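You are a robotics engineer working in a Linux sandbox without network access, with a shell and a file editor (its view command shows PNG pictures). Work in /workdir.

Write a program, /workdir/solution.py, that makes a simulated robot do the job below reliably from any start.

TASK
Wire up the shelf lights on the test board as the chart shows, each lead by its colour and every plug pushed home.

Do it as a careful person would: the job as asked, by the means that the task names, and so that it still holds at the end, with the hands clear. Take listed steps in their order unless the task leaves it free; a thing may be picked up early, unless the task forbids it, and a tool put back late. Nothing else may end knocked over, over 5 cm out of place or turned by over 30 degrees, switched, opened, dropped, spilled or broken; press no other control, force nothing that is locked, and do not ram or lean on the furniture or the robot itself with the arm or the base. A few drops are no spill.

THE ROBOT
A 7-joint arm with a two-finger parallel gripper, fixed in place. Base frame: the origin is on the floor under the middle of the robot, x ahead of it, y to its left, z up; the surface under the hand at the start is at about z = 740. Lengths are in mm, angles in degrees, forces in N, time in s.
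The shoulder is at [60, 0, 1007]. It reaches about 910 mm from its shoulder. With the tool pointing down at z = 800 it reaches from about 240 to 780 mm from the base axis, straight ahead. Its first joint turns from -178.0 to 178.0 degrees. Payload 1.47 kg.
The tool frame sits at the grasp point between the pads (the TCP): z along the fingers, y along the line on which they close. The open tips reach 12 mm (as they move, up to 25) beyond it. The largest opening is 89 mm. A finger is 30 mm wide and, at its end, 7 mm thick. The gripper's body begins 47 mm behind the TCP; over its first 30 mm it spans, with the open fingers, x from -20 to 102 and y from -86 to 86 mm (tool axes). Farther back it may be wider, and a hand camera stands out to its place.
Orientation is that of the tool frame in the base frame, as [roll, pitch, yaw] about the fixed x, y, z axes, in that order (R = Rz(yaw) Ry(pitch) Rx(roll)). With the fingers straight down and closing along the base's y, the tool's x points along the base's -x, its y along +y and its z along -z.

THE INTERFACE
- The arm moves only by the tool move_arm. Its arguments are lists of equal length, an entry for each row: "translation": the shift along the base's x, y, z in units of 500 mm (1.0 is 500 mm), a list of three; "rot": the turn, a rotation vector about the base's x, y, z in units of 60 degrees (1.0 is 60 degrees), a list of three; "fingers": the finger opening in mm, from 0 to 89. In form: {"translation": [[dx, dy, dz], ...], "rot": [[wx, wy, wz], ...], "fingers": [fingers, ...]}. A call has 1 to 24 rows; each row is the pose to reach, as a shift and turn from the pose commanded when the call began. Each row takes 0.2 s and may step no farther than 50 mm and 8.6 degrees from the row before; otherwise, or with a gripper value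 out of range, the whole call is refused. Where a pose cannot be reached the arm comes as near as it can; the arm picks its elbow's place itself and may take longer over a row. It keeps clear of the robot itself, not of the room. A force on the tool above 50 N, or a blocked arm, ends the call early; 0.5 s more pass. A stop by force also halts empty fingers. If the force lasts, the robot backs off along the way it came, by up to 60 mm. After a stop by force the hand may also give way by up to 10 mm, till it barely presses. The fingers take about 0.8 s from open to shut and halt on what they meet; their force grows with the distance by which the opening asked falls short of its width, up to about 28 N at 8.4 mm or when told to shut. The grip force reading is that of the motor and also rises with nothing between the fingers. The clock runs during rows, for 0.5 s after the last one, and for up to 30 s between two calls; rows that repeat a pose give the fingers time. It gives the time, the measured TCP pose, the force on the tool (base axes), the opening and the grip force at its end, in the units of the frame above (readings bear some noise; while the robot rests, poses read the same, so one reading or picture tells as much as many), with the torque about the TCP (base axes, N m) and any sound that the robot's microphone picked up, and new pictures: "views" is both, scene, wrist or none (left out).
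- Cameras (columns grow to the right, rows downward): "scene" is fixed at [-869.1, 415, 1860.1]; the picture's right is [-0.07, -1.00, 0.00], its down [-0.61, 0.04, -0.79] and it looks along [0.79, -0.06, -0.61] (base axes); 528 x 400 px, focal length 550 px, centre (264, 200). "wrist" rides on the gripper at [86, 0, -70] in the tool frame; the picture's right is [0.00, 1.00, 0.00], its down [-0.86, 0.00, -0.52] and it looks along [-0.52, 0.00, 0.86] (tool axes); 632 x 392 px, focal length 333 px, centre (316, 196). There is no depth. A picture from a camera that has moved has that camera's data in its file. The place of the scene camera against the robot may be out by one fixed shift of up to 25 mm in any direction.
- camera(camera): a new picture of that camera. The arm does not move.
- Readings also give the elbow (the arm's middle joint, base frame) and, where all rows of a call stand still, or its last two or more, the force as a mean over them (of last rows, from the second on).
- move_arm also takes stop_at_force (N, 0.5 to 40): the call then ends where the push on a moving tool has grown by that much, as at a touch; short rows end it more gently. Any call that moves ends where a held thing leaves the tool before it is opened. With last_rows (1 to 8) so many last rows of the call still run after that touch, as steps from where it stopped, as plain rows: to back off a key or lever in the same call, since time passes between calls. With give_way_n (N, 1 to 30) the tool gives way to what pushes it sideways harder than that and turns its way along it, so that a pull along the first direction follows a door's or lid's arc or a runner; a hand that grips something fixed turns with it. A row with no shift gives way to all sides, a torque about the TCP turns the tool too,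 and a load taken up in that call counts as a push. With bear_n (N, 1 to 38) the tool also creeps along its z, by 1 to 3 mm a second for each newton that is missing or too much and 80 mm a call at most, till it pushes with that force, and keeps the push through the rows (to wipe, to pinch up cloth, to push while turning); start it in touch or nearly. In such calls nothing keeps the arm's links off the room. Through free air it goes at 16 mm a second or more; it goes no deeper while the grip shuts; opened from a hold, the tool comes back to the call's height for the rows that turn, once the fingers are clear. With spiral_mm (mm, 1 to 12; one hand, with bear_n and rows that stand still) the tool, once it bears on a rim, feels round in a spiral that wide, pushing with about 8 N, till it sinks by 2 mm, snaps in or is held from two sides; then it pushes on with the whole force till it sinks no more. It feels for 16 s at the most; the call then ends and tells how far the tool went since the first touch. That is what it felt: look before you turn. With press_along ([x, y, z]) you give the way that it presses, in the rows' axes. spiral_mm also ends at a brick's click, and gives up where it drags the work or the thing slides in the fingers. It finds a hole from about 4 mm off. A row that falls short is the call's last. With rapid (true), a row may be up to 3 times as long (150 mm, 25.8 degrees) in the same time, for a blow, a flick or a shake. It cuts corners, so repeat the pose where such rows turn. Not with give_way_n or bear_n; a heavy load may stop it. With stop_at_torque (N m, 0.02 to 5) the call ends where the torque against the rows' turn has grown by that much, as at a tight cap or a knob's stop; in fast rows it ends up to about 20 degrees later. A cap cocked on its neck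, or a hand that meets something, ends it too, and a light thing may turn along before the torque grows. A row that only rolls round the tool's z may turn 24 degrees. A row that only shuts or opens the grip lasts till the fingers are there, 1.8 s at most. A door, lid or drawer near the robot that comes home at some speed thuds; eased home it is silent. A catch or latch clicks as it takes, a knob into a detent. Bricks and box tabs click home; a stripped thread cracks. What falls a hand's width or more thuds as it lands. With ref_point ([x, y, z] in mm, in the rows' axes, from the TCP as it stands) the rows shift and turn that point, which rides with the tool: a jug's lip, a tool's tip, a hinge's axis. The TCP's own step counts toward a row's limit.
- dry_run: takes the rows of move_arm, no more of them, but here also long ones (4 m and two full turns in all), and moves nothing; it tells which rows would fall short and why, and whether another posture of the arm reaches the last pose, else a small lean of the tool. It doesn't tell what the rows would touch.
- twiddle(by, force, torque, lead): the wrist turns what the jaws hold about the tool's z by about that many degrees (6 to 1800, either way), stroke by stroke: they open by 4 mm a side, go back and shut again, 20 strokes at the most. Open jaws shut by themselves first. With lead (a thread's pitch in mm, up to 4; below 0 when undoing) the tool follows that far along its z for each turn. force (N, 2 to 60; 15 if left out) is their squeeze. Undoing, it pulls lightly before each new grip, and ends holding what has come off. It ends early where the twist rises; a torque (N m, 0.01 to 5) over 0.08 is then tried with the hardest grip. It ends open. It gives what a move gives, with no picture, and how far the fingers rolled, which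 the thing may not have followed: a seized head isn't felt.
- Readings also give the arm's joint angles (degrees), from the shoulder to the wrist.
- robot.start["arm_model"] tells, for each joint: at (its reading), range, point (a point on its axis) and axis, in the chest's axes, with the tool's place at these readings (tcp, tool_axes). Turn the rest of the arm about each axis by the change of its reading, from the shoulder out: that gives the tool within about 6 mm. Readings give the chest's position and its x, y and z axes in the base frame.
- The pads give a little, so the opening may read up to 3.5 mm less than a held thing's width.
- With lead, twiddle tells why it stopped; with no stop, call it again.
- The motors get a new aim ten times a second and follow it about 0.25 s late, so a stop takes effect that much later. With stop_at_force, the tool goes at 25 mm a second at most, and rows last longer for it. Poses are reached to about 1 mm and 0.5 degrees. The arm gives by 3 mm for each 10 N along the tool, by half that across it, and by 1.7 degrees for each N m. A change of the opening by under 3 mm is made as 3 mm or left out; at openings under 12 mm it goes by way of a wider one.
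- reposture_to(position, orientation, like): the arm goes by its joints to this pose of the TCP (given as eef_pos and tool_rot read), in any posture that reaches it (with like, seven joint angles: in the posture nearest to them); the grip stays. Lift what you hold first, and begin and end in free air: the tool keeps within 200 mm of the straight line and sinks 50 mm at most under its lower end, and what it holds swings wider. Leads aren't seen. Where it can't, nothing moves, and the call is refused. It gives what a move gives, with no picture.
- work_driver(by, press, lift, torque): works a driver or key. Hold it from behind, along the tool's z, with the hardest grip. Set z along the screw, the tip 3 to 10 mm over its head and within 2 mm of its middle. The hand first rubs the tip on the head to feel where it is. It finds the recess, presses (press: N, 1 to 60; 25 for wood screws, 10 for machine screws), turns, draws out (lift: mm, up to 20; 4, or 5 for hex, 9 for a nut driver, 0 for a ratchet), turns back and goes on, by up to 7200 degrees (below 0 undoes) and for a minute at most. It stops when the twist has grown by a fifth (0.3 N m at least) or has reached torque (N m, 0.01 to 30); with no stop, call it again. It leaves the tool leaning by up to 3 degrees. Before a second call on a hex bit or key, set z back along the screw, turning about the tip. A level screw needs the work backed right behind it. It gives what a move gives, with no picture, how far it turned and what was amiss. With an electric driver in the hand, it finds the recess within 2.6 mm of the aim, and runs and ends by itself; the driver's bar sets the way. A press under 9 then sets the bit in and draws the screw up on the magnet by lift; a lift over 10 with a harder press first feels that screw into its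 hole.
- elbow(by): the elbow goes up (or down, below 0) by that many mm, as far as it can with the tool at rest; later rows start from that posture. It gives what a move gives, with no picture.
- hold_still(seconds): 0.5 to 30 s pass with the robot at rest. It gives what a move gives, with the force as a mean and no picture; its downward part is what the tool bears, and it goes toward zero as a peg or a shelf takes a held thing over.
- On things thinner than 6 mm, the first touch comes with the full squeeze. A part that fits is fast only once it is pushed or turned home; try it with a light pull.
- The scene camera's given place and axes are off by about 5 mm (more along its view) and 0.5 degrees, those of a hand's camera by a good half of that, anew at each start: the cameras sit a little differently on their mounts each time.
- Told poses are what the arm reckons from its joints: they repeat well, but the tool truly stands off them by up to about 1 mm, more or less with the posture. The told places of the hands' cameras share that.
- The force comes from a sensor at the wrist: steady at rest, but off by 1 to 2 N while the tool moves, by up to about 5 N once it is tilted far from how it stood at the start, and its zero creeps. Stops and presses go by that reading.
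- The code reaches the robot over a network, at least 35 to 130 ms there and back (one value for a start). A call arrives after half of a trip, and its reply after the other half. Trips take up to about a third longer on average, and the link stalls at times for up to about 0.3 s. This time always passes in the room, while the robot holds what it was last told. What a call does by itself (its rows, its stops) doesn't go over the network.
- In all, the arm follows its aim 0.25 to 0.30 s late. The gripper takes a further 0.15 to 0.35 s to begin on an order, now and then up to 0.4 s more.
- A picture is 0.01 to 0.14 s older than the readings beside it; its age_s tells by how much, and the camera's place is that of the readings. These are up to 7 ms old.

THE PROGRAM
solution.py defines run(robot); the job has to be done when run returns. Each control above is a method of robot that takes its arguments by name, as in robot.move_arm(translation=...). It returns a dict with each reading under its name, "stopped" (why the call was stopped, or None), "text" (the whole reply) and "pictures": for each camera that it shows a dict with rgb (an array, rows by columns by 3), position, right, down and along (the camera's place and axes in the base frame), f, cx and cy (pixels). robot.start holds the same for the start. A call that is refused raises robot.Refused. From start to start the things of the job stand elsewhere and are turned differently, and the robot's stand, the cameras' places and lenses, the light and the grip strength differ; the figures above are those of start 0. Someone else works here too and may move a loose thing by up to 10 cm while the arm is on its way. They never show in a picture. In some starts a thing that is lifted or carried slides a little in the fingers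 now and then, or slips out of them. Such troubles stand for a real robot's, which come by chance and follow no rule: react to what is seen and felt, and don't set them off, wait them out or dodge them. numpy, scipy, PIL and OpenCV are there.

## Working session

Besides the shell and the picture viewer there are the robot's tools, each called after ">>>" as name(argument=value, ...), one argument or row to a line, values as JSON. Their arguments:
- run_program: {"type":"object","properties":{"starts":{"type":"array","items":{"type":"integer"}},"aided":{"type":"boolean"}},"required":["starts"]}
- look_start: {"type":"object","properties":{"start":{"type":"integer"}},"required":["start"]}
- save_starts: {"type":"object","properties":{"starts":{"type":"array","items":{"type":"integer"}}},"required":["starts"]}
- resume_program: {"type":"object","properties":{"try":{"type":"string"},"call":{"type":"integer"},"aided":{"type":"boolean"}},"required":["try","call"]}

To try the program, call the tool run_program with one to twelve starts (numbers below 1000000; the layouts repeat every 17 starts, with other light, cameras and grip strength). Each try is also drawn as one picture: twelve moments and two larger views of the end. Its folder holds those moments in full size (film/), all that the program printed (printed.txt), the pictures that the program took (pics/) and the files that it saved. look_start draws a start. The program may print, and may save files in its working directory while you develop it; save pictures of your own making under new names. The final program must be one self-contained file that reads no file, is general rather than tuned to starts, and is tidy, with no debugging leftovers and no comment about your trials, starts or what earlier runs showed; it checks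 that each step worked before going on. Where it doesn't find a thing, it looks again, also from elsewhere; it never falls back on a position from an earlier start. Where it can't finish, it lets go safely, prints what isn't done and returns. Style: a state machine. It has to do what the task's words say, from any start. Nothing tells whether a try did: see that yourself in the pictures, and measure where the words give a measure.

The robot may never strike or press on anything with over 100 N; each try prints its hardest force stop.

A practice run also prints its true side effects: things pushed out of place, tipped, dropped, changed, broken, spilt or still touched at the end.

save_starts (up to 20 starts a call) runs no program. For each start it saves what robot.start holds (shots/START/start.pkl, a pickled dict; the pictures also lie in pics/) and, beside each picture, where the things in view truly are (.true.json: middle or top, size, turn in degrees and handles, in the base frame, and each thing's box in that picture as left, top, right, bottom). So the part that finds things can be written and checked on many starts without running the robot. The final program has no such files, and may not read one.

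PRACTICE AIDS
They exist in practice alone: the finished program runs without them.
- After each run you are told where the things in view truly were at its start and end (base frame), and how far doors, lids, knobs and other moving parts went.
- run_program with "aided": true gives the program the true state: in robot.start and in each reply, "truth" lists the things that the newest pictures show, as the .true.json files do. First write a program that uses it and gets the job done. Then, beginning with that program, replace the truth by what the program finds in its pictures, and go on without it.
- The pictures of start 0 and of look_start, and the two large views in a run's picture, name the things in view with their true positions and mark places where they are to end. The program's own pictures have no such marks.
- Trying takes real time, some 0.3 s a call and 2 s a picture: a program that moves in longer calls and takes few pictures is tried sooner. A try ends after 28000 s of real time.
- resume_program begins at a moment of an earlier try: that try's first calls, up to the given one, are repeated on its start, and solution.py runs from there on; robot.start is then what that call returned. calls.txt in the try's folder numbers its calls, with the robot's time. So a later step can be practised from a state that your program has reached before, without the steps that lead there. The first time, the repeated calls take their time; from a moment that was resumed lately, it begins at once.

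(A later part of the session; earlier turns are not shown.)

View /workdir/tmp/a.png

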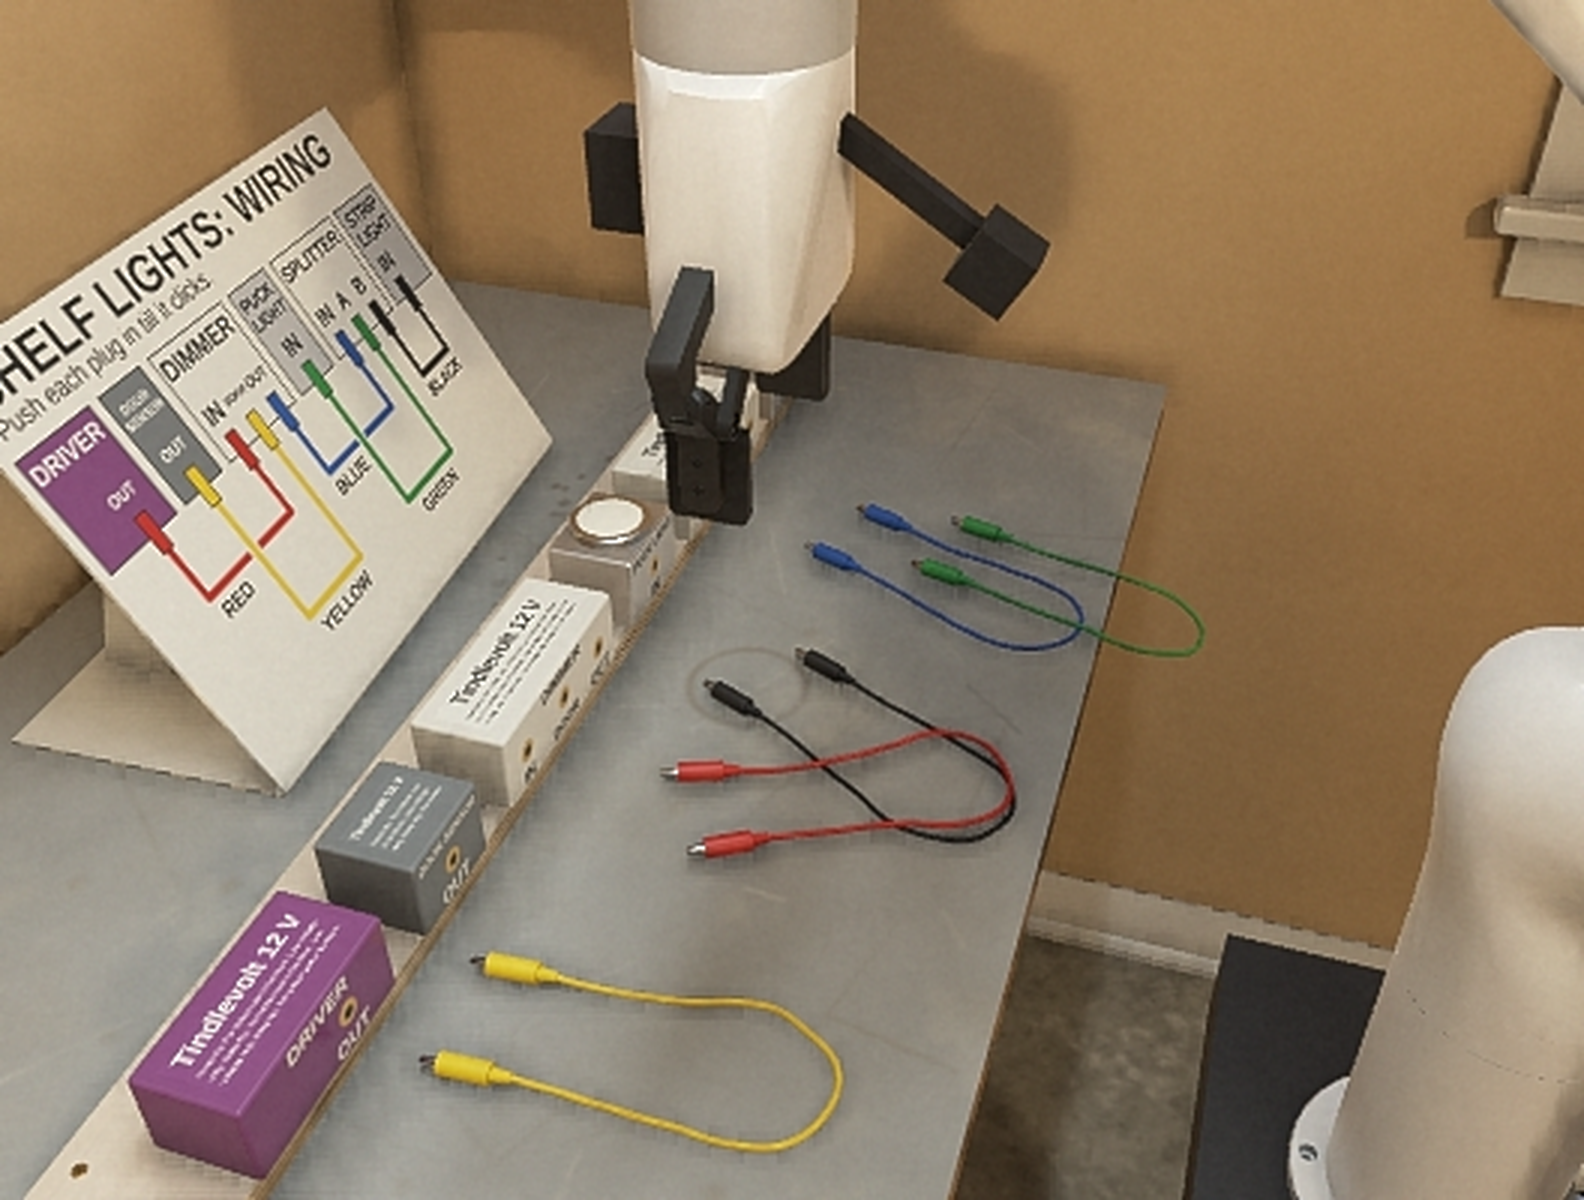

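```bash
cd /workdir; cat > tmp/geo.py <<'EOF'
import pickle,numpy as np
d=pickle.load(open('/workdir/shots/0/start.pkl','rb'))
p=d['pictures']['wrist']
def ray(p,u,v): return p['along']+p['right']*(u-p['cx'])/p['f']+p['down']*(v-p['cy'])/p['f']
for u,v in [(519,37),(431,117),(393,146),(356,176),(293,228),(246,268),(219,290)]:
    r=ray(p,u,v); print(p['position']+r*(775-p['position'][2])/r[2])
EOF
python3 tmp/geo.py
cat > solution.py <<'EOF'
import numpy as np, pickle, time
from scipy.spatial.transform import Rotation as Rot

def rotm(r): return Rot.from_euler('xyz', r['tool_rot'], degrees=True).as_matrix()
def down(yaw, tilt=0):
    return (Rot.from_euler('z', yaw, degrees=True)*Rot.from_euler('y', -tilt, degrees=True)).as_matrix() @ np.diag([-1.,1,-1])
class A:
    def __init__(s, robot): s.r=robot; s.last=robot.start; s.log=[]
    def go(s, p, R, w, step=45, **k):
        p0=np.array(s.last['eef_pos']); d=np.array(p)-p0
        rv=Rot.from_matrix(R@rotm(s.last).T).as_rotvec(degrees=True)
        n=int(max(1,np.ceil(np.linalg.norm(d)/step),np.ceil(np.linalg.norm(rv)/8)))
        n=min(n,24)
        t=time.time()
        s.last=s.r.move_arm(translation=[list(d*(i+1)/n/500) for i in range(n)], rot=[list(rv*(i+1)/n/60) for i in range(n)], fingers=[w]*n, **k)
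        print('GO',np.round(p,1),w,k,'\n',s.last['text'], '\nwall',time.time()-t)
        s.log.append(s.last)
        return s.last
def run(robot):
    a=A(robot)
    yaw=50
    n=np.array([np.cos(np.radians(yaw)),np.sin(np.radians(yaw)),0]); t=np.array([-n[1],n[0],0])
    c=np.array([538,392,775.])
    z=np.array([0,0,1.])
    a.go(c-150*n+200*z,down(yaw,20),89,views='both')
    a.go(c-100*n+100*z+150*t,down(yaw,20),89,views='wrist')
    a.go(c-100*n+100*z,down(yaw,20),89,views='wrist')
    a.go(c-100*n+100*z-200*t,down(yaw,20),89,views='wrist')
    a.go(c-100*n+100*z-350*t,down(yaw,20),89,views='wrist')
    a.go(c-50*n+40*z,down(yaw,0),89,views='both')
    a.go(c-40*n+20*z,down(yaw,0),30,views='both')
    a.go(c-100*n+200*z,down(yaw,45),89,views='both')
    a.go([412,336,850],down(36,0),89,views='wrist')
    a.go([412-4,336-3,790],down(36,0),30,views='wrist')
    a.go([412-4,336-3,755],down(36,0),30,views='both',stop_at_force=5)
    print(a.last.keys())
    pickle.dump(a.log,open('log.pkl','wb'))
EOF
```

```text
[373.9951849  497.61990937 775.        ]
[445.8937609  433.09107936 775.        ]
[476.68722024 399.11439318 775.        ]
[511.83861106 362.85684604 775.        ]
[582.40692365 291.43210412 775.        ]
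[647.13165511 227.82828112 775.        ]
[687.56593235 186.52190492 775.        ]
```

```bash
cd /workdir; sed -i 's/yaw=50/yaw=44.7/; s/c=np.array(\[538,392,775.\])/c=np.array([477,399,775.])/' solution.py
```

```text
(no output)
```

>>> run_program(
  starts=[0],
  aided=true,
)

```text
start 0: the program ran to its end; ended at 23 s after 11 calls; force stops 0; side effects: none; picture: runs/003_start0/film.png
truly, at the start (base frame, mm): red lead middle [304.0, 298.0, 742.0]; red plug middle [374.0, 388.0, 746.0], turned -54.0 degrees; red plug middle [412.0, 336.0, 746.0], turned -54.0 degrees; yellow lead middle [163.0, 288.0, 739.0]; yellow plug middle [172.0, 401.0, 746.0], turned -21.0 degrees; yellow plug middle [231.0, 379.0, 746.0], turned -21.0 degrees; blue lead middle [471.0, 164.0, 742.0]; blue plug middle [548.0, 248.0, 746.0], turned -59.0 degrees; blue plug middle [581.0, 193.0, 746.0], turned -59.0 degrees; green lead middle [651.0, -1.0, 742.0]; green plug middle [703.0, 100.0, 746.0], turned -44.0 degrees; green plug middle [749.0, 56.0, 746.0], turned -44.0 degrees; black lead middle [357.0, 200.0, 742.0]; black plug middle [425.0, 292.0, 746.0], turned -53.0 degrees; black plug middle [464.0, 241.0, 746.0], turned -53.0 degrees; wiring chart middle [661.0, 574.0, 873.0], turned -38.0 degrees
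truly, at the end (base frame, mm): red lead middle [304.0, 298.0, 742.0]; red plug middle [374.0, 388.0, 746.0], turned -54.0 degrees; red plug middle [412.0, 336.0, 746.0], turned -54.0 degrees; yellow lead middle [163.0, 288.0, 739.0]; yellow plug middle [172.0, 401.0, 746.0], turned -21.0 degrees; yellow plug middle [231.0, 379.0, 746.0], turned -21.0 degrees; blue lead middle [471.0, 164.0, 742.0]; blue plug middle [548.0, 248.0, 746.0], turned -59.0 degrees; blue plug middle [581.0, 193.0, 746.0], turned -59.0 degrees; green lead middle [651.0, -1.0, 742.0]; green plug middle [703.0, 100.0, 746.0], turned -44.0 degrees; green plug middle [749.0, 56.0, 746.0], turned -44.0 degrees; black lead middle [357.0, 200.0, 742.0]; black plug middle [425.0, 292.0, 746.0], turned -53.0 degrees; black plug middle [464.0, 241.0, 746.0], turned -53.0 degrees; wiring chart middle [661.0, 574.0, 873.0], turned -38.0 degrees
f: [360.0, -30.0]
chest position: [-0.0, -0.0, 1007.1]
chest axes: [[1.0, 0.0, 0.0], [0.0, 1.0, 0.0], [0.0, 0.0, 1.0]] 
wall 1.5562145709991455
GO [405.9 328.7 975. ] 89 {'views': 'both'} 
 clock: 17.0
eef_pos: [405.7, 328.6, 975.8]
tool_rot: [180.0, 45.1, -135.4]
ft_force: [0.0, -0.2, -0.1]
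wrist_torque: [0.04, -0.01, 0.02]
width: 88.8
grip_force: 0.1
joint angles: [-52.3, 87.2, 111.7, 147.9, -106.5, 71.9, -123.8]
elbow: [277.0, -201.0, 1040.9]
joints allow a turn about the tool's z of: [310.0, -50.0]
chest position: [-0.0, -0.0, 1007.1]
chest axes: [[1.0, 0.0, 0.0], [0.0, 1.0, 0.0], [0.0, 0.0, 1.0]] 
wall 2.254357099533081
GO [412 336 850] 89 {'views': 'wrist'} 
 clock: 19.0
eef_pos: [412.0, 336.7, 849.3]
tool_rot: [-179.9, 0.0, -143.9]
ft_force: [0.3, -0.4, 0.4]
wrist_torque: [0.07, 0.02, 0.0]
width: 88.8
grip_force: 0.0
joint angles: [-26.6, 78.9, 97.2, 116.2, -76.9, 91.6, -125.7]
elbow: [339.0, -82.1, 1070.1]
joints allow a turn about the tool's z of: [330.0, -50.0]
chest position: [-0.0, -0.0, 1007.1]
chest axes: [[1.0, 0.0, 0.0], [0.0, 1.0, 0.0], [0.0, 0.0, 1.0]] 
wall 2.1599602699279785
GO [408 333 790] 30 {'views': 'wrist'} 
 clock: 20.6
eef_pos: [408.3, 332.2, 790.2]
tool_rot: [179.7, -0.2, -143.9]
ft_force: [-0.5, -0.5, 0.1]
wrist_torque: [0.08, -0.07, 0.0]
width: 30.0
grip_force: 0.1
joint angles: [-27.7, 83.1, 91.0, 119.0, -83.2, 87.3, -124.8]
elbow: [341.7, -89.1, 1043.0]
joints allow a turn about the tool's z of: [340.0, -50.0]
chest position: [-0.0, -0.0, 1007.1]
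chest axes: [[1.0, 0.0, 0.0], [0.0, 1.0, 0.0], [0.0, 0.0, 1.0]] 
wall 1.1665103435516357
GO [408 333 755] 30 {'views': 'both', 'stop_at_force': 5} 
 clock: 22.6
eef_pos: [408.1, 333.7, 764.7]
tool_rot: [-180.0, 0.1, -143.9]
ft_force: [-0.5, -0.1, 0.9]
wrist_torque: [-0.01, -0.03, 0.01]
width: 30.0
grip_force: 0.0
joint angles: [-27.1, 83.5, 87.4, 119.2, -85.7, 84.6, -124.3]
elbow: [343.0, -86.1, 1038.0]
joints allow a turn about the tool's z of: [300.0, -50.0]
chest position: [-0.0, -0.0, 1007.1]
chest axes: [[1.0, 0.0, 0.0], [0.0, 1.0, 0.0], [0.0, 0.0, 1.0]]
stopped in row 1: the force on the tool changed by as much as was asked; the commanded pose now lies on the row's line, as far along as the tool got 
wall 1.637049674987793
dict_keys(['stopped', 'text', 'clock', 'eef_pos', 'tool_rot', 'ft_force', 'wrist_torque', 'width', 'grip_force', 'joint angles', 'elbow', "joints allow a turn about the tool's z of", 'chest position', 'chest axes', 'stopped in row 1', 'truth', 'pictures'])
```

```bash
cd /workdir; ls runs/003_start0 runs/003_start0/pics; cat runs/003_start0/calls.txt; head -80 runs/003_start0/printed.txt | grep -v chest
cat > tmp/grid.py <<'EOF'
import sys,numpy as np
from PIL import Image, ImageDraw
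def grid(files,out,c=3,scale=1):
    L=[]
    for f in files:
        im=Image.open(f).convert('RGB')
        if scale!=1: im=im.resize((int(im.width*scale),int(im.height*scale)),Image.LANCZOS)
        ImageDraw.Draw(im).text((3,3),'/'.join(f.split('/')[-3:]),fill=(255,0,255)); L.append(im)
    w=max(i.width for i in L);h=max(i.height for i in L)
    G=Image.new('RGB',(w*c,h*((len(L)+c-1)//c)))
    for k,i in enumerate(L): G.paste(i,(k%c*w,k//c*h))
    G.save(out)
if __name__=='__main__': grid(sys.argv[4:],sys.argv[1],int(sys.argv[2]),float(sys.argv[3]))
EOF
python3 tmp/grid.py tmp/a.png 3 1 runs/003_start0/pics/*wrist.png
```

```text
runs/003_start0:
calls.txt
film
film.png
log.pkl
pics
printed.txt
solution.py

runs/003_start0/pics:
000_scene.json
000_scene.png
000_wrist.json
000_wrist.png
001_scene.json
001_scene.png
001_wrist.json
001_wrist.png
002_wrist.json
002_wrist.png
003_wrist.json
003_wrist.png
004_wrist.json
004_wrist.png
006_wrist.json
006_wrist.png
007_scene.json
007_scene.png
007_wrist.json
007_wrist.png
008_scene.json
008_scene.png
008_wrist.json
008_wrist.png
009_scene.json
009_scene.png
009_wrist.json
009_wrist.png
010_wrist.json
010_wrist.png
011_wrist.json
011_wrist.png
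012_scene.json
012_scene.png
012_wrist.json
012_wrist.png
1 2.0 s move_arm
2 3.6 s move_arm
3 6.6 s move_arm
4 8.2 s move_arm
5 10.5 s move_arm
6 12.9 s move_arm
7 15.2 s move_arm
8 17.0 s move_arm
9 19.0 s move_arm
10 20.6 s move_arm
11 22.6 s move_arm
GO [370.4 293.5 975. ] 89 {'views': 'both'} 
 clock: 2.0
eef_pos: [370.2, 293.5, 974.7]
tool_rot: [179.9, 19.9, -135.3]
ft_force: [0.1, -0.4, -0.2]
wrist_torque: [0.06, 0.0, 0.01]
width: 88.8
grip_force: 0.1
joint angles: [58.3, -22.3, -14.5, 143.8, -8.3, 38.1, -175.2]
elbow: [36.9, -61.9, 1296.9]
joints allow a turn about the tool's z of: [360.0, -40.0]
wall 2.7527549266815186
GO [300.4 435.3 875. ] 89 {'views': 'wrist'} 
 clock: 3.6
eef_pos: [299.9, 435.8, 875.3]
tool_rot: [-179.8, 20.0, -135.3]
ft_force: [-0.5, -0.2, 0.0]
wrist_torque: [0.03, -0.06, -0.01]
width: 88.8
grip_force: 0.2
joint angles: [63.5, 2.8, -1.7, 137.1, -16.1, 21.7, -148.7]
elbow: [91.1, 59.0, 1296.9]
joints allow a turn about the tool's z of: [320.0, -20.0]
wall 1.6046638488769531
GO [405.9 328.7 875. ] 89 {'views': 'wrist'} 
 clock: 6.6
eef_pos: [406.4, 328.3, 874.8]
tool_rot: [180.0, 20.2, -135.2]
ft_force: [-0.3, -0.4, 0.2]
wrist_torque: [0.05, -0.03, 0.0]
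width: 88.8
grip_force: 0.0
joint angles: [-48.1, 27.0, 90.0, 138.5, -53.8, 30.7, -142.9]
elbow: [188.1, -64.0, 1268.2]
joints allow a turn about the tool's z of: [350.0, -40.0]
wall 3.280963897705078
GO [546.6 186.5 875. ] 89 {'views': 'wrist'} 
 clock: 8.2
eef_pos: [547.0, 186.2, 874.8]
tool_rot: [179.6, 19.8, -135.3]
ft_force: [-0.2, 0.0, 0.2]
wrist_torque: [0.02, -0.02, 0.0]
width: 88.8
grip_force: 0.1
joint angles: [-59.6, 41.9, 81.8, 127.1, -54.5, 38.6, -170.0]
elbow: [206.9, -147.1, 1220.1]
joints allow a turn about the tool's z of: [360.0, -10.0]
wall 1.9265449047088623
GO [652.1  79.9 875. ] 89 {'views': 'wrist'} 
 clock: 10.5
eef_pos: [641.1, 91.7, 875.0]
tool_rot: [-179.8, 20.2, -135.6]
ft_force: [-0.1, -0.2, 0.4]
wrist_torque: [0.01, -0.01, 0.0]
width: 88.8
grip_force: 0.1
joint angles: [-59.1, 90.4, 100.8, 108.0, -88.9, 80.3, -175.2]
elbow: [255.1, -225.0, 1015.1]
out of reach, approached as far as the arm can: row 4 (row 4: joint 7 at its end (1 is at the shoulder); short by 15.0 mm and 0.0 degrees)
joints allow a turn about the tool's z of: [350.0, 0.0]
wall 2.128481388092041
GO [441.5 363.8 815. ] 89 {'views': 'both'} 
 clock: 12.9
eef_pos: [441.2, 364.8, 815.3]
tool_rot: [-179.9, -0.5, -135.2]
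ft_force: [-0.1, -0.2, 0.0]
wrist_torque: [0.04, -0.02, -0.01]
width: 88.8
grip_force: 0.0
joint angles: [-19.8, 82.8, 93.3, 107.5, -82.0, 91.3, -136.8]
```

View /workdir/tmp/a.png

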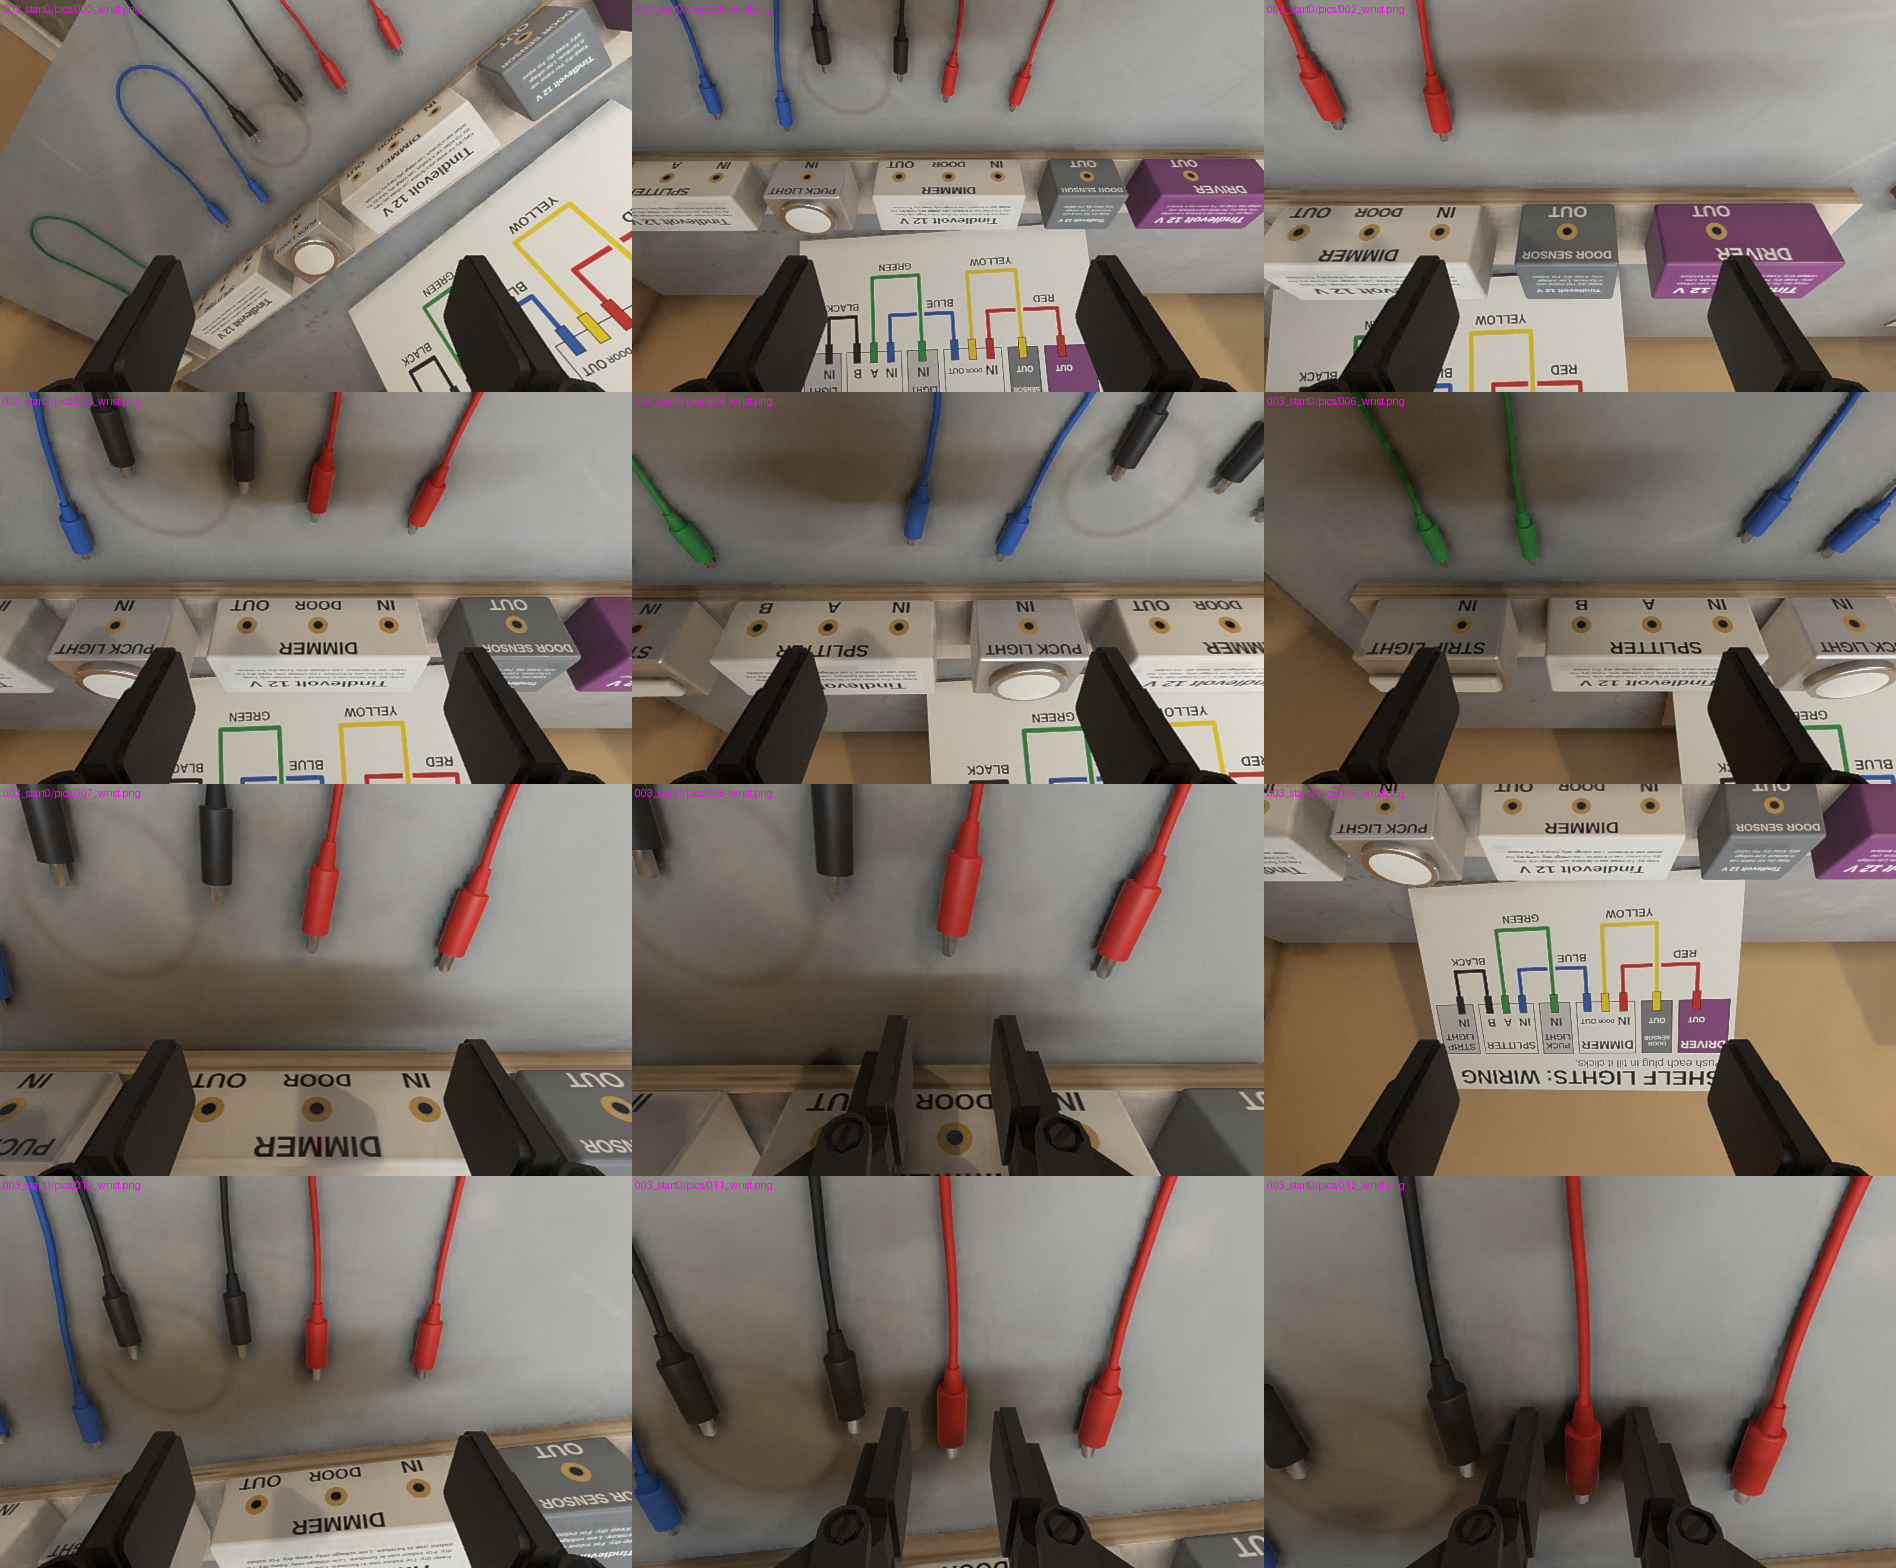

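```bash
cd /workdir
cat > tmp/crop.py <<'EOF'
import pickle,numpy as np,cv2
L=pickle.load(open('/workdir/runs/003_start0/log.pkl','rb'))
a=L[5]['pictures']['wrist']['rgb']; b=L[10]['pictures']['wrist']['rgb']; c=L[0]['pictures']['wrist']['rgb']
def z(i,x,y,w,h,s): return cv2.resize(i[y:y+h,x:x+w],None,fx=s,fy=s,interpolation=cv2.INTER_CUBIC)
o=np.hstack([z(a,280,50,80,130,5),z(b,270,210,100,130,5),z(a,380,260,80,130,5),z(c,510,110,80,130,5)])
cv2.imwrite('/workdir/tmp/a.png',o[...,::-1])
print(a[325,408:442:2]); print(c[175,548:568])
EOF
python3 tmp/crop.py | tr '\n' ' '
```

```text
[[175 158 135]  [147 117  70]  [155 118  58]  [155 117  58]  [148 119  76]  [100  90  77]  [ 34  29  28]  [ 41  38  36]  [ 39  36  34]  [ 38  34  34]  [ 37  35  33]  [ 38  36  35]  [ 72  65  57]  [145 118  78]  [155 118  61]  [150 117  61]  [164 142 106]] [[108  65  97]  [107  64  91]  [105  62  76]  [133  93  83]  [171 134  97]  [173 137  84]  [167 136  85]  [143 120  82]  [ 74  59  38]  [ 44  34  23]  [ 41  36  30]  [ 41  37  33]  [ 41  36  29]  [ 56  46  31]  [114  96  68]  [163 135  93]  [176 140 100]  [154 117  95]  [114  73  78]  [107  64  87]] 
```

View /workdir/tmp/a.png

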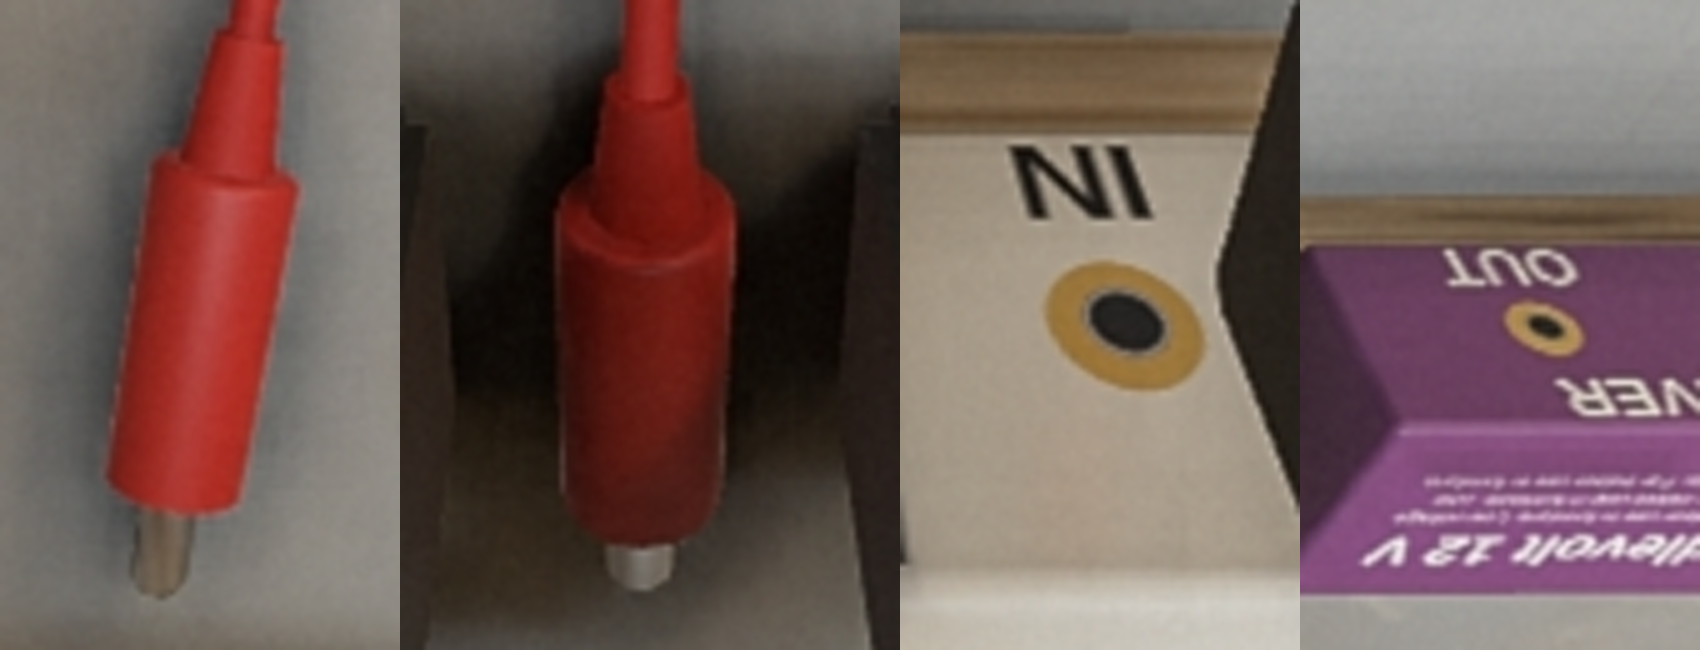

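```bash
cd /workdir; cat > tmp/vis.py <<'EOF'
import numpy as np, cv2
from scipy.spatial.transform import Rotation as Rot
from scipy.optimize import least_squares
UP=np.array([0,0,1.])
def heading(yaw):
    a=np.radians(yaw); return np.array([np.cos(a),np.sin(a),0.])
class View:
    def __init__(s,pic,reading=None):
        s.rgb=np.asarray(pic['rgb'],np.float32); s.f=pic['f']; s.c=np.array([pic['cx'],pic['cy']])-0.5
        s.pos=np.array(pic['position'],float)
        s.axes=Rot.from_matrix(np.column_stack([pic['right'],pic['down'],pic['along']])).as_matrix()
        if reading is not None:
            s.tcp=np.array(reading['eef_pos']); s.tool=Rot.from_euler('xyz',reading['tool_rot'],degrees=True).as_matrix()
    def project(s,P):
        q=(np.asarray(P)-s.pos)@s.axes
        return q[...,:2]/np.maximum(q[...,2:],1e-3)*s.f+s.c
    def ray(s,uv):
        d=(np.asarray(uv,float)-s.c)/s.f
        return np.concatenate([d,np.ones_like(d[...,:1])],-1)@s.axes.T
    def on_level(s,uv,z):
        r=s.ray(uv); return s.pos+r*((z-s.pos[2])/np.minimum(r[...,2:],-1e-3))
    def sample(s,P,img=None):
        img=s.rgb if img is None else img
        uv=s.project(P).astype(np.float32); sh=uv.shape[:-1]; uv=uv.reshape(-1,sh[-1],2)
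        o=cv2.remap(img,uv[...,0],uv[...,1],cv2.INTER_LINEAR,borderValue=0)
        return o.reshape(sh+img.shape[2:])
def find_rings(v,z,yaws):
    grey=np.log(v.rgb[...,0]+12)
    cand=set()
    for sg in (1.0,2.0,3.5):
        d=cv2.GaussianBlur(grey,None,2*sg)-cv2.GaussianBlur(grey,None,sg)
        k=2*int(sg+1)+1
        ys,xs=np.nonzero((d>=cv2.dilate(d,np.ones((k,k),np.uint8)))&(d>0.07))
        cand|=set(zip(xs,ys))
    if not cand: return []
    uv=np.array(sorted(cand),float); P=v.on_level(uv,z)
    ok=np.linalg.norm(P-v.pos,axis=1)<600; uv,P=uv[ok],P[ok]
    if not len(P): return []
    a=np.radians(np.arange(0,360,22.5))
    best=np.full(len(P),-9.);by=np.zeros(len(P))
    for yaw in yaws:
        circle=np.outer(np.cos(a),heading(yaw+90))+np.outer(np.sin(a),UP)
        hole,ring,out=[v.sample(P[:,None]+r*circle) for r in (1.2,5.2,9.5)]
        def brass(c): return (np.minimum(c[...,0],1.35*c[...,1])-c[...,2]-np.maximum(0,c[...,1]-0.9*c[...,0])*2)/(c.sum(-1)+20)
        br=np.sort(brass(ring),1)[:,3]
        rim=np.sort(brass(ring)-brass(out),1)[:,4]
        dark=1-hole[...,0].mean(1)/(np.sort(ring[...,0],1)[:,2]+1)
        sc=np.minimum(np.minimum(br/0.12,rim/0.06),dark/0.3)
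        sc[(P-v.pos)@heading(yaw)<0.12*np.linalg.norm(P-v.pos,axis=1)]=-9
        by=np.where(sc>best,yaw,by);best=np.maximum(best,sc)
    res=[]
    for i in np.argsort(-best):
        if best[i]<0.8: break
        if any(np.linalg.norm(P[i]-r[1])<10 for r in res): continue
        g=np.arange(-5,5.01,0.25);A,B=np.meshgrid(g,g);win=np.clip(5-np.hypot(A,B),0,1)
        t=heading(by[i]+90);Q=P[i].copy()
        for _ in range(6):
            red=v.sample(Q+A[...,None]*t+B[...,None]*UP)[...,0]
            lo=red[np.hypot(A,B)<1.5].mean();hi=np.median(red[abs(np.hypot(A,B)-5)<.4])
            w=np.clip((hi-red)/max(hi-lo,1)-.25,0,.5)*win+1e-9
            Q=Q+(w*A).sum()/w.sum()*t+(w*B).sum()/w.sum()*UP
        res.append((v.project(Q),P[i],best[i]))
    return res
EOF
cat > tmp/t1.py <<'EOF'
import pickle,sys;sys.path.insert(0,'/workdir/tmp')
from vis import *
L=pickle.load(open('/workdir/runs/003_start0/log.pkl','rb'))
obs=[];V=[]
for r in L:
    v=View(r['pictures']['wrist'],r);V.append(v)
    R=find_rings(v,778,[45])
    print(np.round(v.tool.T@(v.pos-v.tcp),1),[(int(p@heading(135)),int(p@heading(45)),round(float(s),1)) for u,p,s in R])
    obs+=[(v,u,p@heading(135)) for u,p,s in R]
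cl=[]
for o in sorted(obs,key=lambda o:-o[2]):
    if cl and abs(cl[-1][-1][2]-o[2])<15: cl[-1].append(o)
    else: cl.append([o])
def res(x):
    o=[]
    for k,c in enumerate(cl):
        P=x[6]*heading(x[7])+x[8]*UP+x[9+k]*heading(x[7]+90)
        for v,u,_ in c:
            pos=v.pos+v.axes@x[:3];ax=v.axes@Rot.from_rotvec(x[3:6],degrees=True).as_matrix()
            q=(P-pos)@ax;o+=list(q[:2]/q[2]*v.f+v.c-u)
    return np.r_[o,x[:3]/3,x[3:6]/.4]
s=least_squares(res,np.r_[np.zeros(6),620,45,778,[c[0][2] for c in cl]],loss='soft_l1')
print(np.round(s.x,2),np.round(np.diff(s.x[9:]),1),np.std(s.fun),np.abs(s.fun).max())
EOF
python3 tmp/t1.py
```

```text
[ 86.5   0.8 -70.3] [(-295, 621, 1.6), (-53, 621, 1.6), (-200, 621, 1.5), (-347, 621, 1.5), (-2, 621, 1.5), (-104, 620, 1.5), (89, 620, 1.4), (198, 620, 1.3)]
[ 86.8   0.8 -70. ] [(86, 622, 1.8), (-8, 622, 1.8), (195, 621, 1.8), (-113, 623, 1.7), (-61, 623, 1.7)]
[ 86.7   0.7 -69.8] [(-105, 623, 1.9), (-53, 623, 1.9), (-204, 624, 1.9), (-1, 623, 1.8), (92, 623, 1.7)]
[ 86.8   0.9 -70.1] [(-342, 623, 2.0), (-290, 622, 2.0), (-395, 623, 2.0), (-44, 622, 1.9), (-194, 622, 1.9), (-96, 623, 1.8), (-481, 622, 1.5)]
[ 86.6   0.8 -70.4] [(-476, 622, 2.1), (-388, 622, 2.1), (-335, 622, 1.9), (-283, 623, 1.8), (-188, 622, 1.8)]
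[ 86.6   0.7 -69.8] [(-105, 621, 2.4), (0, 621, 2.1), (-53, 621, 2.1), (93, 620, 1.7), (-201, 619, 0.9)]
[ 86.6   0.9 -69.7] [(-52, 622, 2.0)]
[ 86.5   0.9 -70.1] [(-1, 620, 2.0), (-200, 619, 2.0), (-53, 619, 2.0), (-105, 620, 1.9), (90, 620, 1.8)]
[ 87.    0.8 -69.9] [(-106, 621, 2.1), (-53, 620, 2.1), (-2, 621, 2.0), (92, 621, 1.9)]
[ 87.    0.9 -69.5] []
[ 86.8   0.9 -70.2] []
[-2.7000e-01  7.4000e-01  8.9000e-01  2.4000e-01  1.6000e-01  7.0000e-02
  6.1411e+02  4.4980e+01  7.8331e+02  1.9255e+02  8.7070e+01 -2.9300e+00
 -5.2900e+01 -1.0285e+02 -1.9612e+02 -2.8786e+02 -3.3784e+02 -3.8787e+02
 -4.7374e+02] [-105.5  -90.   -50.   -50.   -93.3  -91.7  -50.   -50.   -85.9] 0.4794980571595099 2.124169807843373
```

```bash
cd /workdir
cat > tmp/exp.py <<'EOF'
import numpy as np, pickle, time
from scipy.spatial.transform import Rotation as Rot
UP=np.array([0,0,1.])
def heading(yaw):
    a=np.radians(yaw); return np.array([np.cos(a),np.sin(a),0.])
def rotm(r): return Rot.from_euler('xyz', r['tool_rot'], degrees=True).as_matrix()
def down(yaw, tilt=0):
    return (Rot.from_euler('z', yaw, degrees=True)*Rot.from_euler('y', -tilt, degrees=True)).as_matrix() @ np.diag([1.,-1,-1])
STD=('clock','eef_pos','tool_rot','ft_force','wrist_torque','width','grip_force','joint','elbow','chest')
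class A:
    def __init__(s, robot):
        s.r=robot; s.last=robot.start; s.log=[]; s.sync(); s.w=s.last['width']
    def sync(s): s.p=np.array(s.last['eef_pos']); s.R=rotm(s.last)
    def note(s,r,tag):
        s.last=r; s.log.append(r)
        ex=[l for l in r['text'].split('\n') if not l.startswith(STD)]
        e=np.array(r['eef_pos'])-s.p; er=Rot.from_matrix(rotm(r)@s.R.T).as_rotvec(degrees=True)
        print(len(s.log),tag,'t',r['clock'],'err',np.round(s.R.T@e,1),np.round(s.R.T@er,1),'F',np.round(s.R.T@r['ft_force'],1),'w',r['width'],r['grip_force'],'j7',r['joint angles'][6],ex,flush=True)
        pickle.dump(s.log,open('log.pkl','wb'))
    def go(s, p=None, R=None, w=None, step=40, hold=0, tag='', **k):
        p=s.p if p is None else np.array(p,float); R=s.R if R is None else R; w=s.w if w is None else w
        d=p-s.p; rv=Rot.from_matrix(R@s.R.T).as_rotvec(degrees=True)
        n=int(max(1,np.ceil(np.linalg.norm(d)/step),np.ceil(np.linalg.norm(rv)/8)))
        f=[(i+1)/n for i in range(n)]+[1]*hold
        r=s.r.move_arm(translation=[list(d*i/500) for i in f], rot=[list(rv*i/60) for i in f], fingers=[w]*len(f), **k)
        s.p,s.R,s.w=p,R,w
        s.note(r,tag)
        if r['stopped'] or 'bear_n' in k: s.sync()
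        return r
EOF
cat tmp/exp.py > solution.py; cat >> solution.py <<'EOF'
def run(robot):
    a=A(robot)
    yaw=44.98; n=heading(yaw); t=heading(yaw+90)
    S=614.1*n-2.93*t+783.3*UP
    a.go(R=down(90),w=30)
    P=np.array([412,336,746.])-4*heading(36)
    a.go(P+200*UP,down(36),views='wrist')
    a.go(hold=3,tag='hold')
    a.go(P+80*UP,views='wrist',hold=2,w=22)
    a.go(P+27*UP,views='wrist',hold=2)
    a.go(P+12*UP,stop_at_force=3,tag='table')
    print(a.p)
    z=a.p[2]+1.5
    a.go([P[0],P[1],z],hold=1)
    a.go(w=0,views='both',tag='grip')
    h=z-746
    a.go(a.p+50*UP,views='wrist')
    a.go(S+h*UP-60*n,down(yaw),views='both',hold=2)
    a.go(S+h*UP-32*n,views='wrist',hold=2)
    a.go(S+h*UP-15*n,stop_at_force=4,views='wrist',tag='touch')
    print((a.p-S)@n)
    a.go(hold=2,bear_n=30,spiral_mm=4,press_along=list(n),views='both',tag='spiral')
    print((a.p-S)@n,(a.p-S)@t,a.p[2]-S[2]-h)
    a.go(w=24,views='wrist')
    a.go(a.p+40*UP-40*n,views='wrist')
    a.go(S+130*UP-30*n,down(yaw,40),w=80,views='both')
    a.go(S+130*UP-30*n,down(yaw,60),w=80,views='both')
EOF
```

```text
(no output)
```

>>> run_program(
  starts=[0],
)

```text
start 0: the program ran to its end; ended at 27 s after 17 calls; force stops 0; side effects: none; picture: runs/004_start0/film.png
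truly, at the start (base frame, mm): red lead middle [304.0, 298.0, 742.0]; red plug middle [374.0, 388.0, 746.0], turned -54.0 degrees; red plug middle [412.0, 336.0, 746.0], turned -54.0 degrees; yellow lead middle [163.0, 288.0, 739.0]; yellow plug middle [172.0, 401.0, 746.0], turned -21.0 degrees; yellow plug middle [231.0, 379.0, 746.0], turned -21.0 degrees; blue lead middle [471.0, 164.0, 742.0]; blue plug middle [548.0, 248.0, 746.0], turned -59.0 degrees; blue plug middle [581.0, 193.0, 746.0], turned -59.0 degrees; green lead middle [651.0, -1.0, 742.0]; green plug middle [703.0, 100.0, 746.0], turned -44.0 degrees; green plug middle [749.0, 56.0, 746.0], turned -44.0 degrees; black lead middle [357.0, 200.0, 742.0]; black plug middle [425.0, 292.0, 746.0], turned -53.0 degrees; black plug middle [464.0, 241.0, 746.0], turned -53.0 degrees; wiring chart middle [661.0, 574.0, 873.0], turned -38.0 degrees
truly, at the end (base frame, mm): red lead middle [330.0, 333.0, 753.0]; red plug middle [376.0, 393.0, 746.0], turned -67.0 degrees; red plug middle [429.0, 422.0, 784.0], turned -45.0 degrees; yellow lead middle [163.0, 288.0, 739.0]; yellow plug middle [172.0, 401.0, 746.0], turned -21.0 degrees; yellow plug middle [231.0, 379.0, 746.0], turned -21.0 degrees; blue lead middle [471.0, 164.0, 742.0]; blue plug middle [548.0, 248.0, 746.0], turned -59.0 degrees; green lead middle [651.0, -1.0, 742.0]; black lead middle [357.0, 200.0, 742.0]; black plug middle [425.0, 292.0, 746.0], turned -53.0 degrees; black plug middle [464.0, 241.0, 746.0], turned -53.0 degrees; wiring chart middle [661.0, 574.0, 873.0], turned -38.0 degrees; short divider middle [143.0, 656.0, 767.0], turned 45.0 degrees; short divider middle [113.0, 686.0, 767.0], turned 45.0 degrees; slotted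 block middle [113.0, 686.0, 749.0], turned -45.0 degrees
1  t 3.0 err [-0.1 -0.1  0. ] [ 0.1 -0.1  0.3] F [ 0.1 -0.1 -0.1] w 29.6 0.0 j7 -48.8 []
2  t 5.0 err [-0.2 -0.6  0. ] [-0.3 -0.   0. ] F [-0.2  0.3 -0.1] w 29.6 0.2 j7 8.3 []
3 hold t 6.4 err [-0.1 -0.4 -0.4] [-0.3  0.1 -0.1] F [-0.   0.2  0.3] w 29.6 0.1 j7 8.1 ['mean force: [-0.03, -0.31, -0.01]']
4  t 8.0 err [ 0.  -0.2 -0.1] [ 0.1  0.1 -0.1] F [-0.1 -0.1  0. ] w 21.6 0.0 j7 8.6 ['mean force: [0.27, 0.13, -0.28]']
5  t 9.5 err [-0.1  0.1 -0.4] [ 0.1  0.1 -0.1] F [-0.4  0.5 -0.1] w 21.6 0.1 j7 8.3 ['mean force: [-0.08, -0.24, -0.08]']
6 table t 10.8 err [-0.2 -0.1 -7.3] [ 0.  -0.  -0.1] F [-0.6  0.4 -0.8] w 21.6 0.1 j7 8.4 ["stopped in row 1: the force on the tool changed by as much as was asked; the commanded pose now lies on the row's line, as far along as the tool got"]
[408.6 333.6 765.3]
7  t 11.8 err [-0.2 -0.2  0.6] [ 0.1  0.1 -0. ] F [-0.2  0.1 -0.3] w 21.6 0.1 j7 8.4 []
8 grip t 13.0 err [-0.  -0.2  0.6] [ 0.1  0.1 -0. ] F [-0.3  0.  -0.2] w 12.4 27.9 j7 8.4 ['mean force: [-0.17, -0.28, 0.17]']
9  t 14.0 err [-0.4  0.3  0.2] [0.1 0.  0. ] F [-0.4  0.1  0.5] w 12.4 27.5 j7 8.1 []
10  t 15.4 err [0.1 0.5 0.1] [ 0.1 -0.1  0.2] F [-0.4 -0.1 -0.2] w 12.4 27.8 j7 6.4 ['mean force: [-0.1, -0.14, -0.14]']
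11  t 16.7 err [0.2 0.5 0.2] [ 0.1 -0.1  0.2] F [0.  0.1 0.5] w 12.4 27.7 j7 6.4 ['mean force: [0.12, -0.1, -0.32]']
12 touch t 17.9 err [-10.9   0.9   0.3] [ 0.  -0.3  0.3] F [ 0.4  1.2 -0.4] w 12.4 27.7 j7 6.5 ["stopped in row 1: the force on the tool changed by as much as was asked; the commanded pose now lies on the row's line, as far along as the tool got"]
-25.856497655768976
13 spiral t 21.0 err [11.3  0.8 -0.2] [-0.2 -3.6 -0.2] F [-0.1  0.6  0.6] w 12.4 28.3 j7 6.0 ['mean force: [-8.13, -9.92, 3.42]', 'the tool went since the first touch: [7.5, 7.0, -0.3]', 'heard: snap', 'stopped in row 3: it sank and bears again, or is held from two sides; the commanded pose is now the measured one']
-14.542493653864923 -1.739752028119042 -0.1999999999999318
14  t 22.2 err [0. 0. 0.] [0. 0. 0.] F [-0.2  0.2  0. ] w 24.0 0.0 j7 6.0 ['mean force: [-0.16, -0.53, 0.09]']
15  t 23.4 err [ 0.6  0.1 -0.1] [-0.   0.1  0. ] F [-0.4  0.3  0.2] w 24.0 0.2 j7 5.9 []
16  t 25.4 err [-0.2  0.   0.5] [-0.  -0.4 -0.1] F [-0.2  0.1  0.1] w 80.0 0.0 j7 46.2 []
17  t 27.4 err [0.3 0.3 0.7] [-0.  -0.3 -0.2] F [ 0.1 -0.2 -0.3] w 80.0 0.1 j7 30.0 []
```

```bash
cd /workdir; ls runs/004_start0/pics/*png | xargs -n1 basename | tr '\n' ' '; python3 tmp/grid.py tmp/a.png 3 0.9 $(ls runs/004_start0/pics/*wrist.png | tail -n +2) $(ls runs/004_start0/pics/*scene.png | tail -1)
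```

```text
000_scene.png 000_wrist.png 002_wrist.png 005_wrist.png 006_wrist.png 010_scene.png 010_wrist.png 011_wrist.png 012_scene.png 012_wrist.png 013_wrist.png 014_wrist.png 015_scene.png 015_wrist.png 016_wrist.png 017_wrist.png 018_scene.png 018_wrist.png 019_scene.png 019_wrist.png 
```

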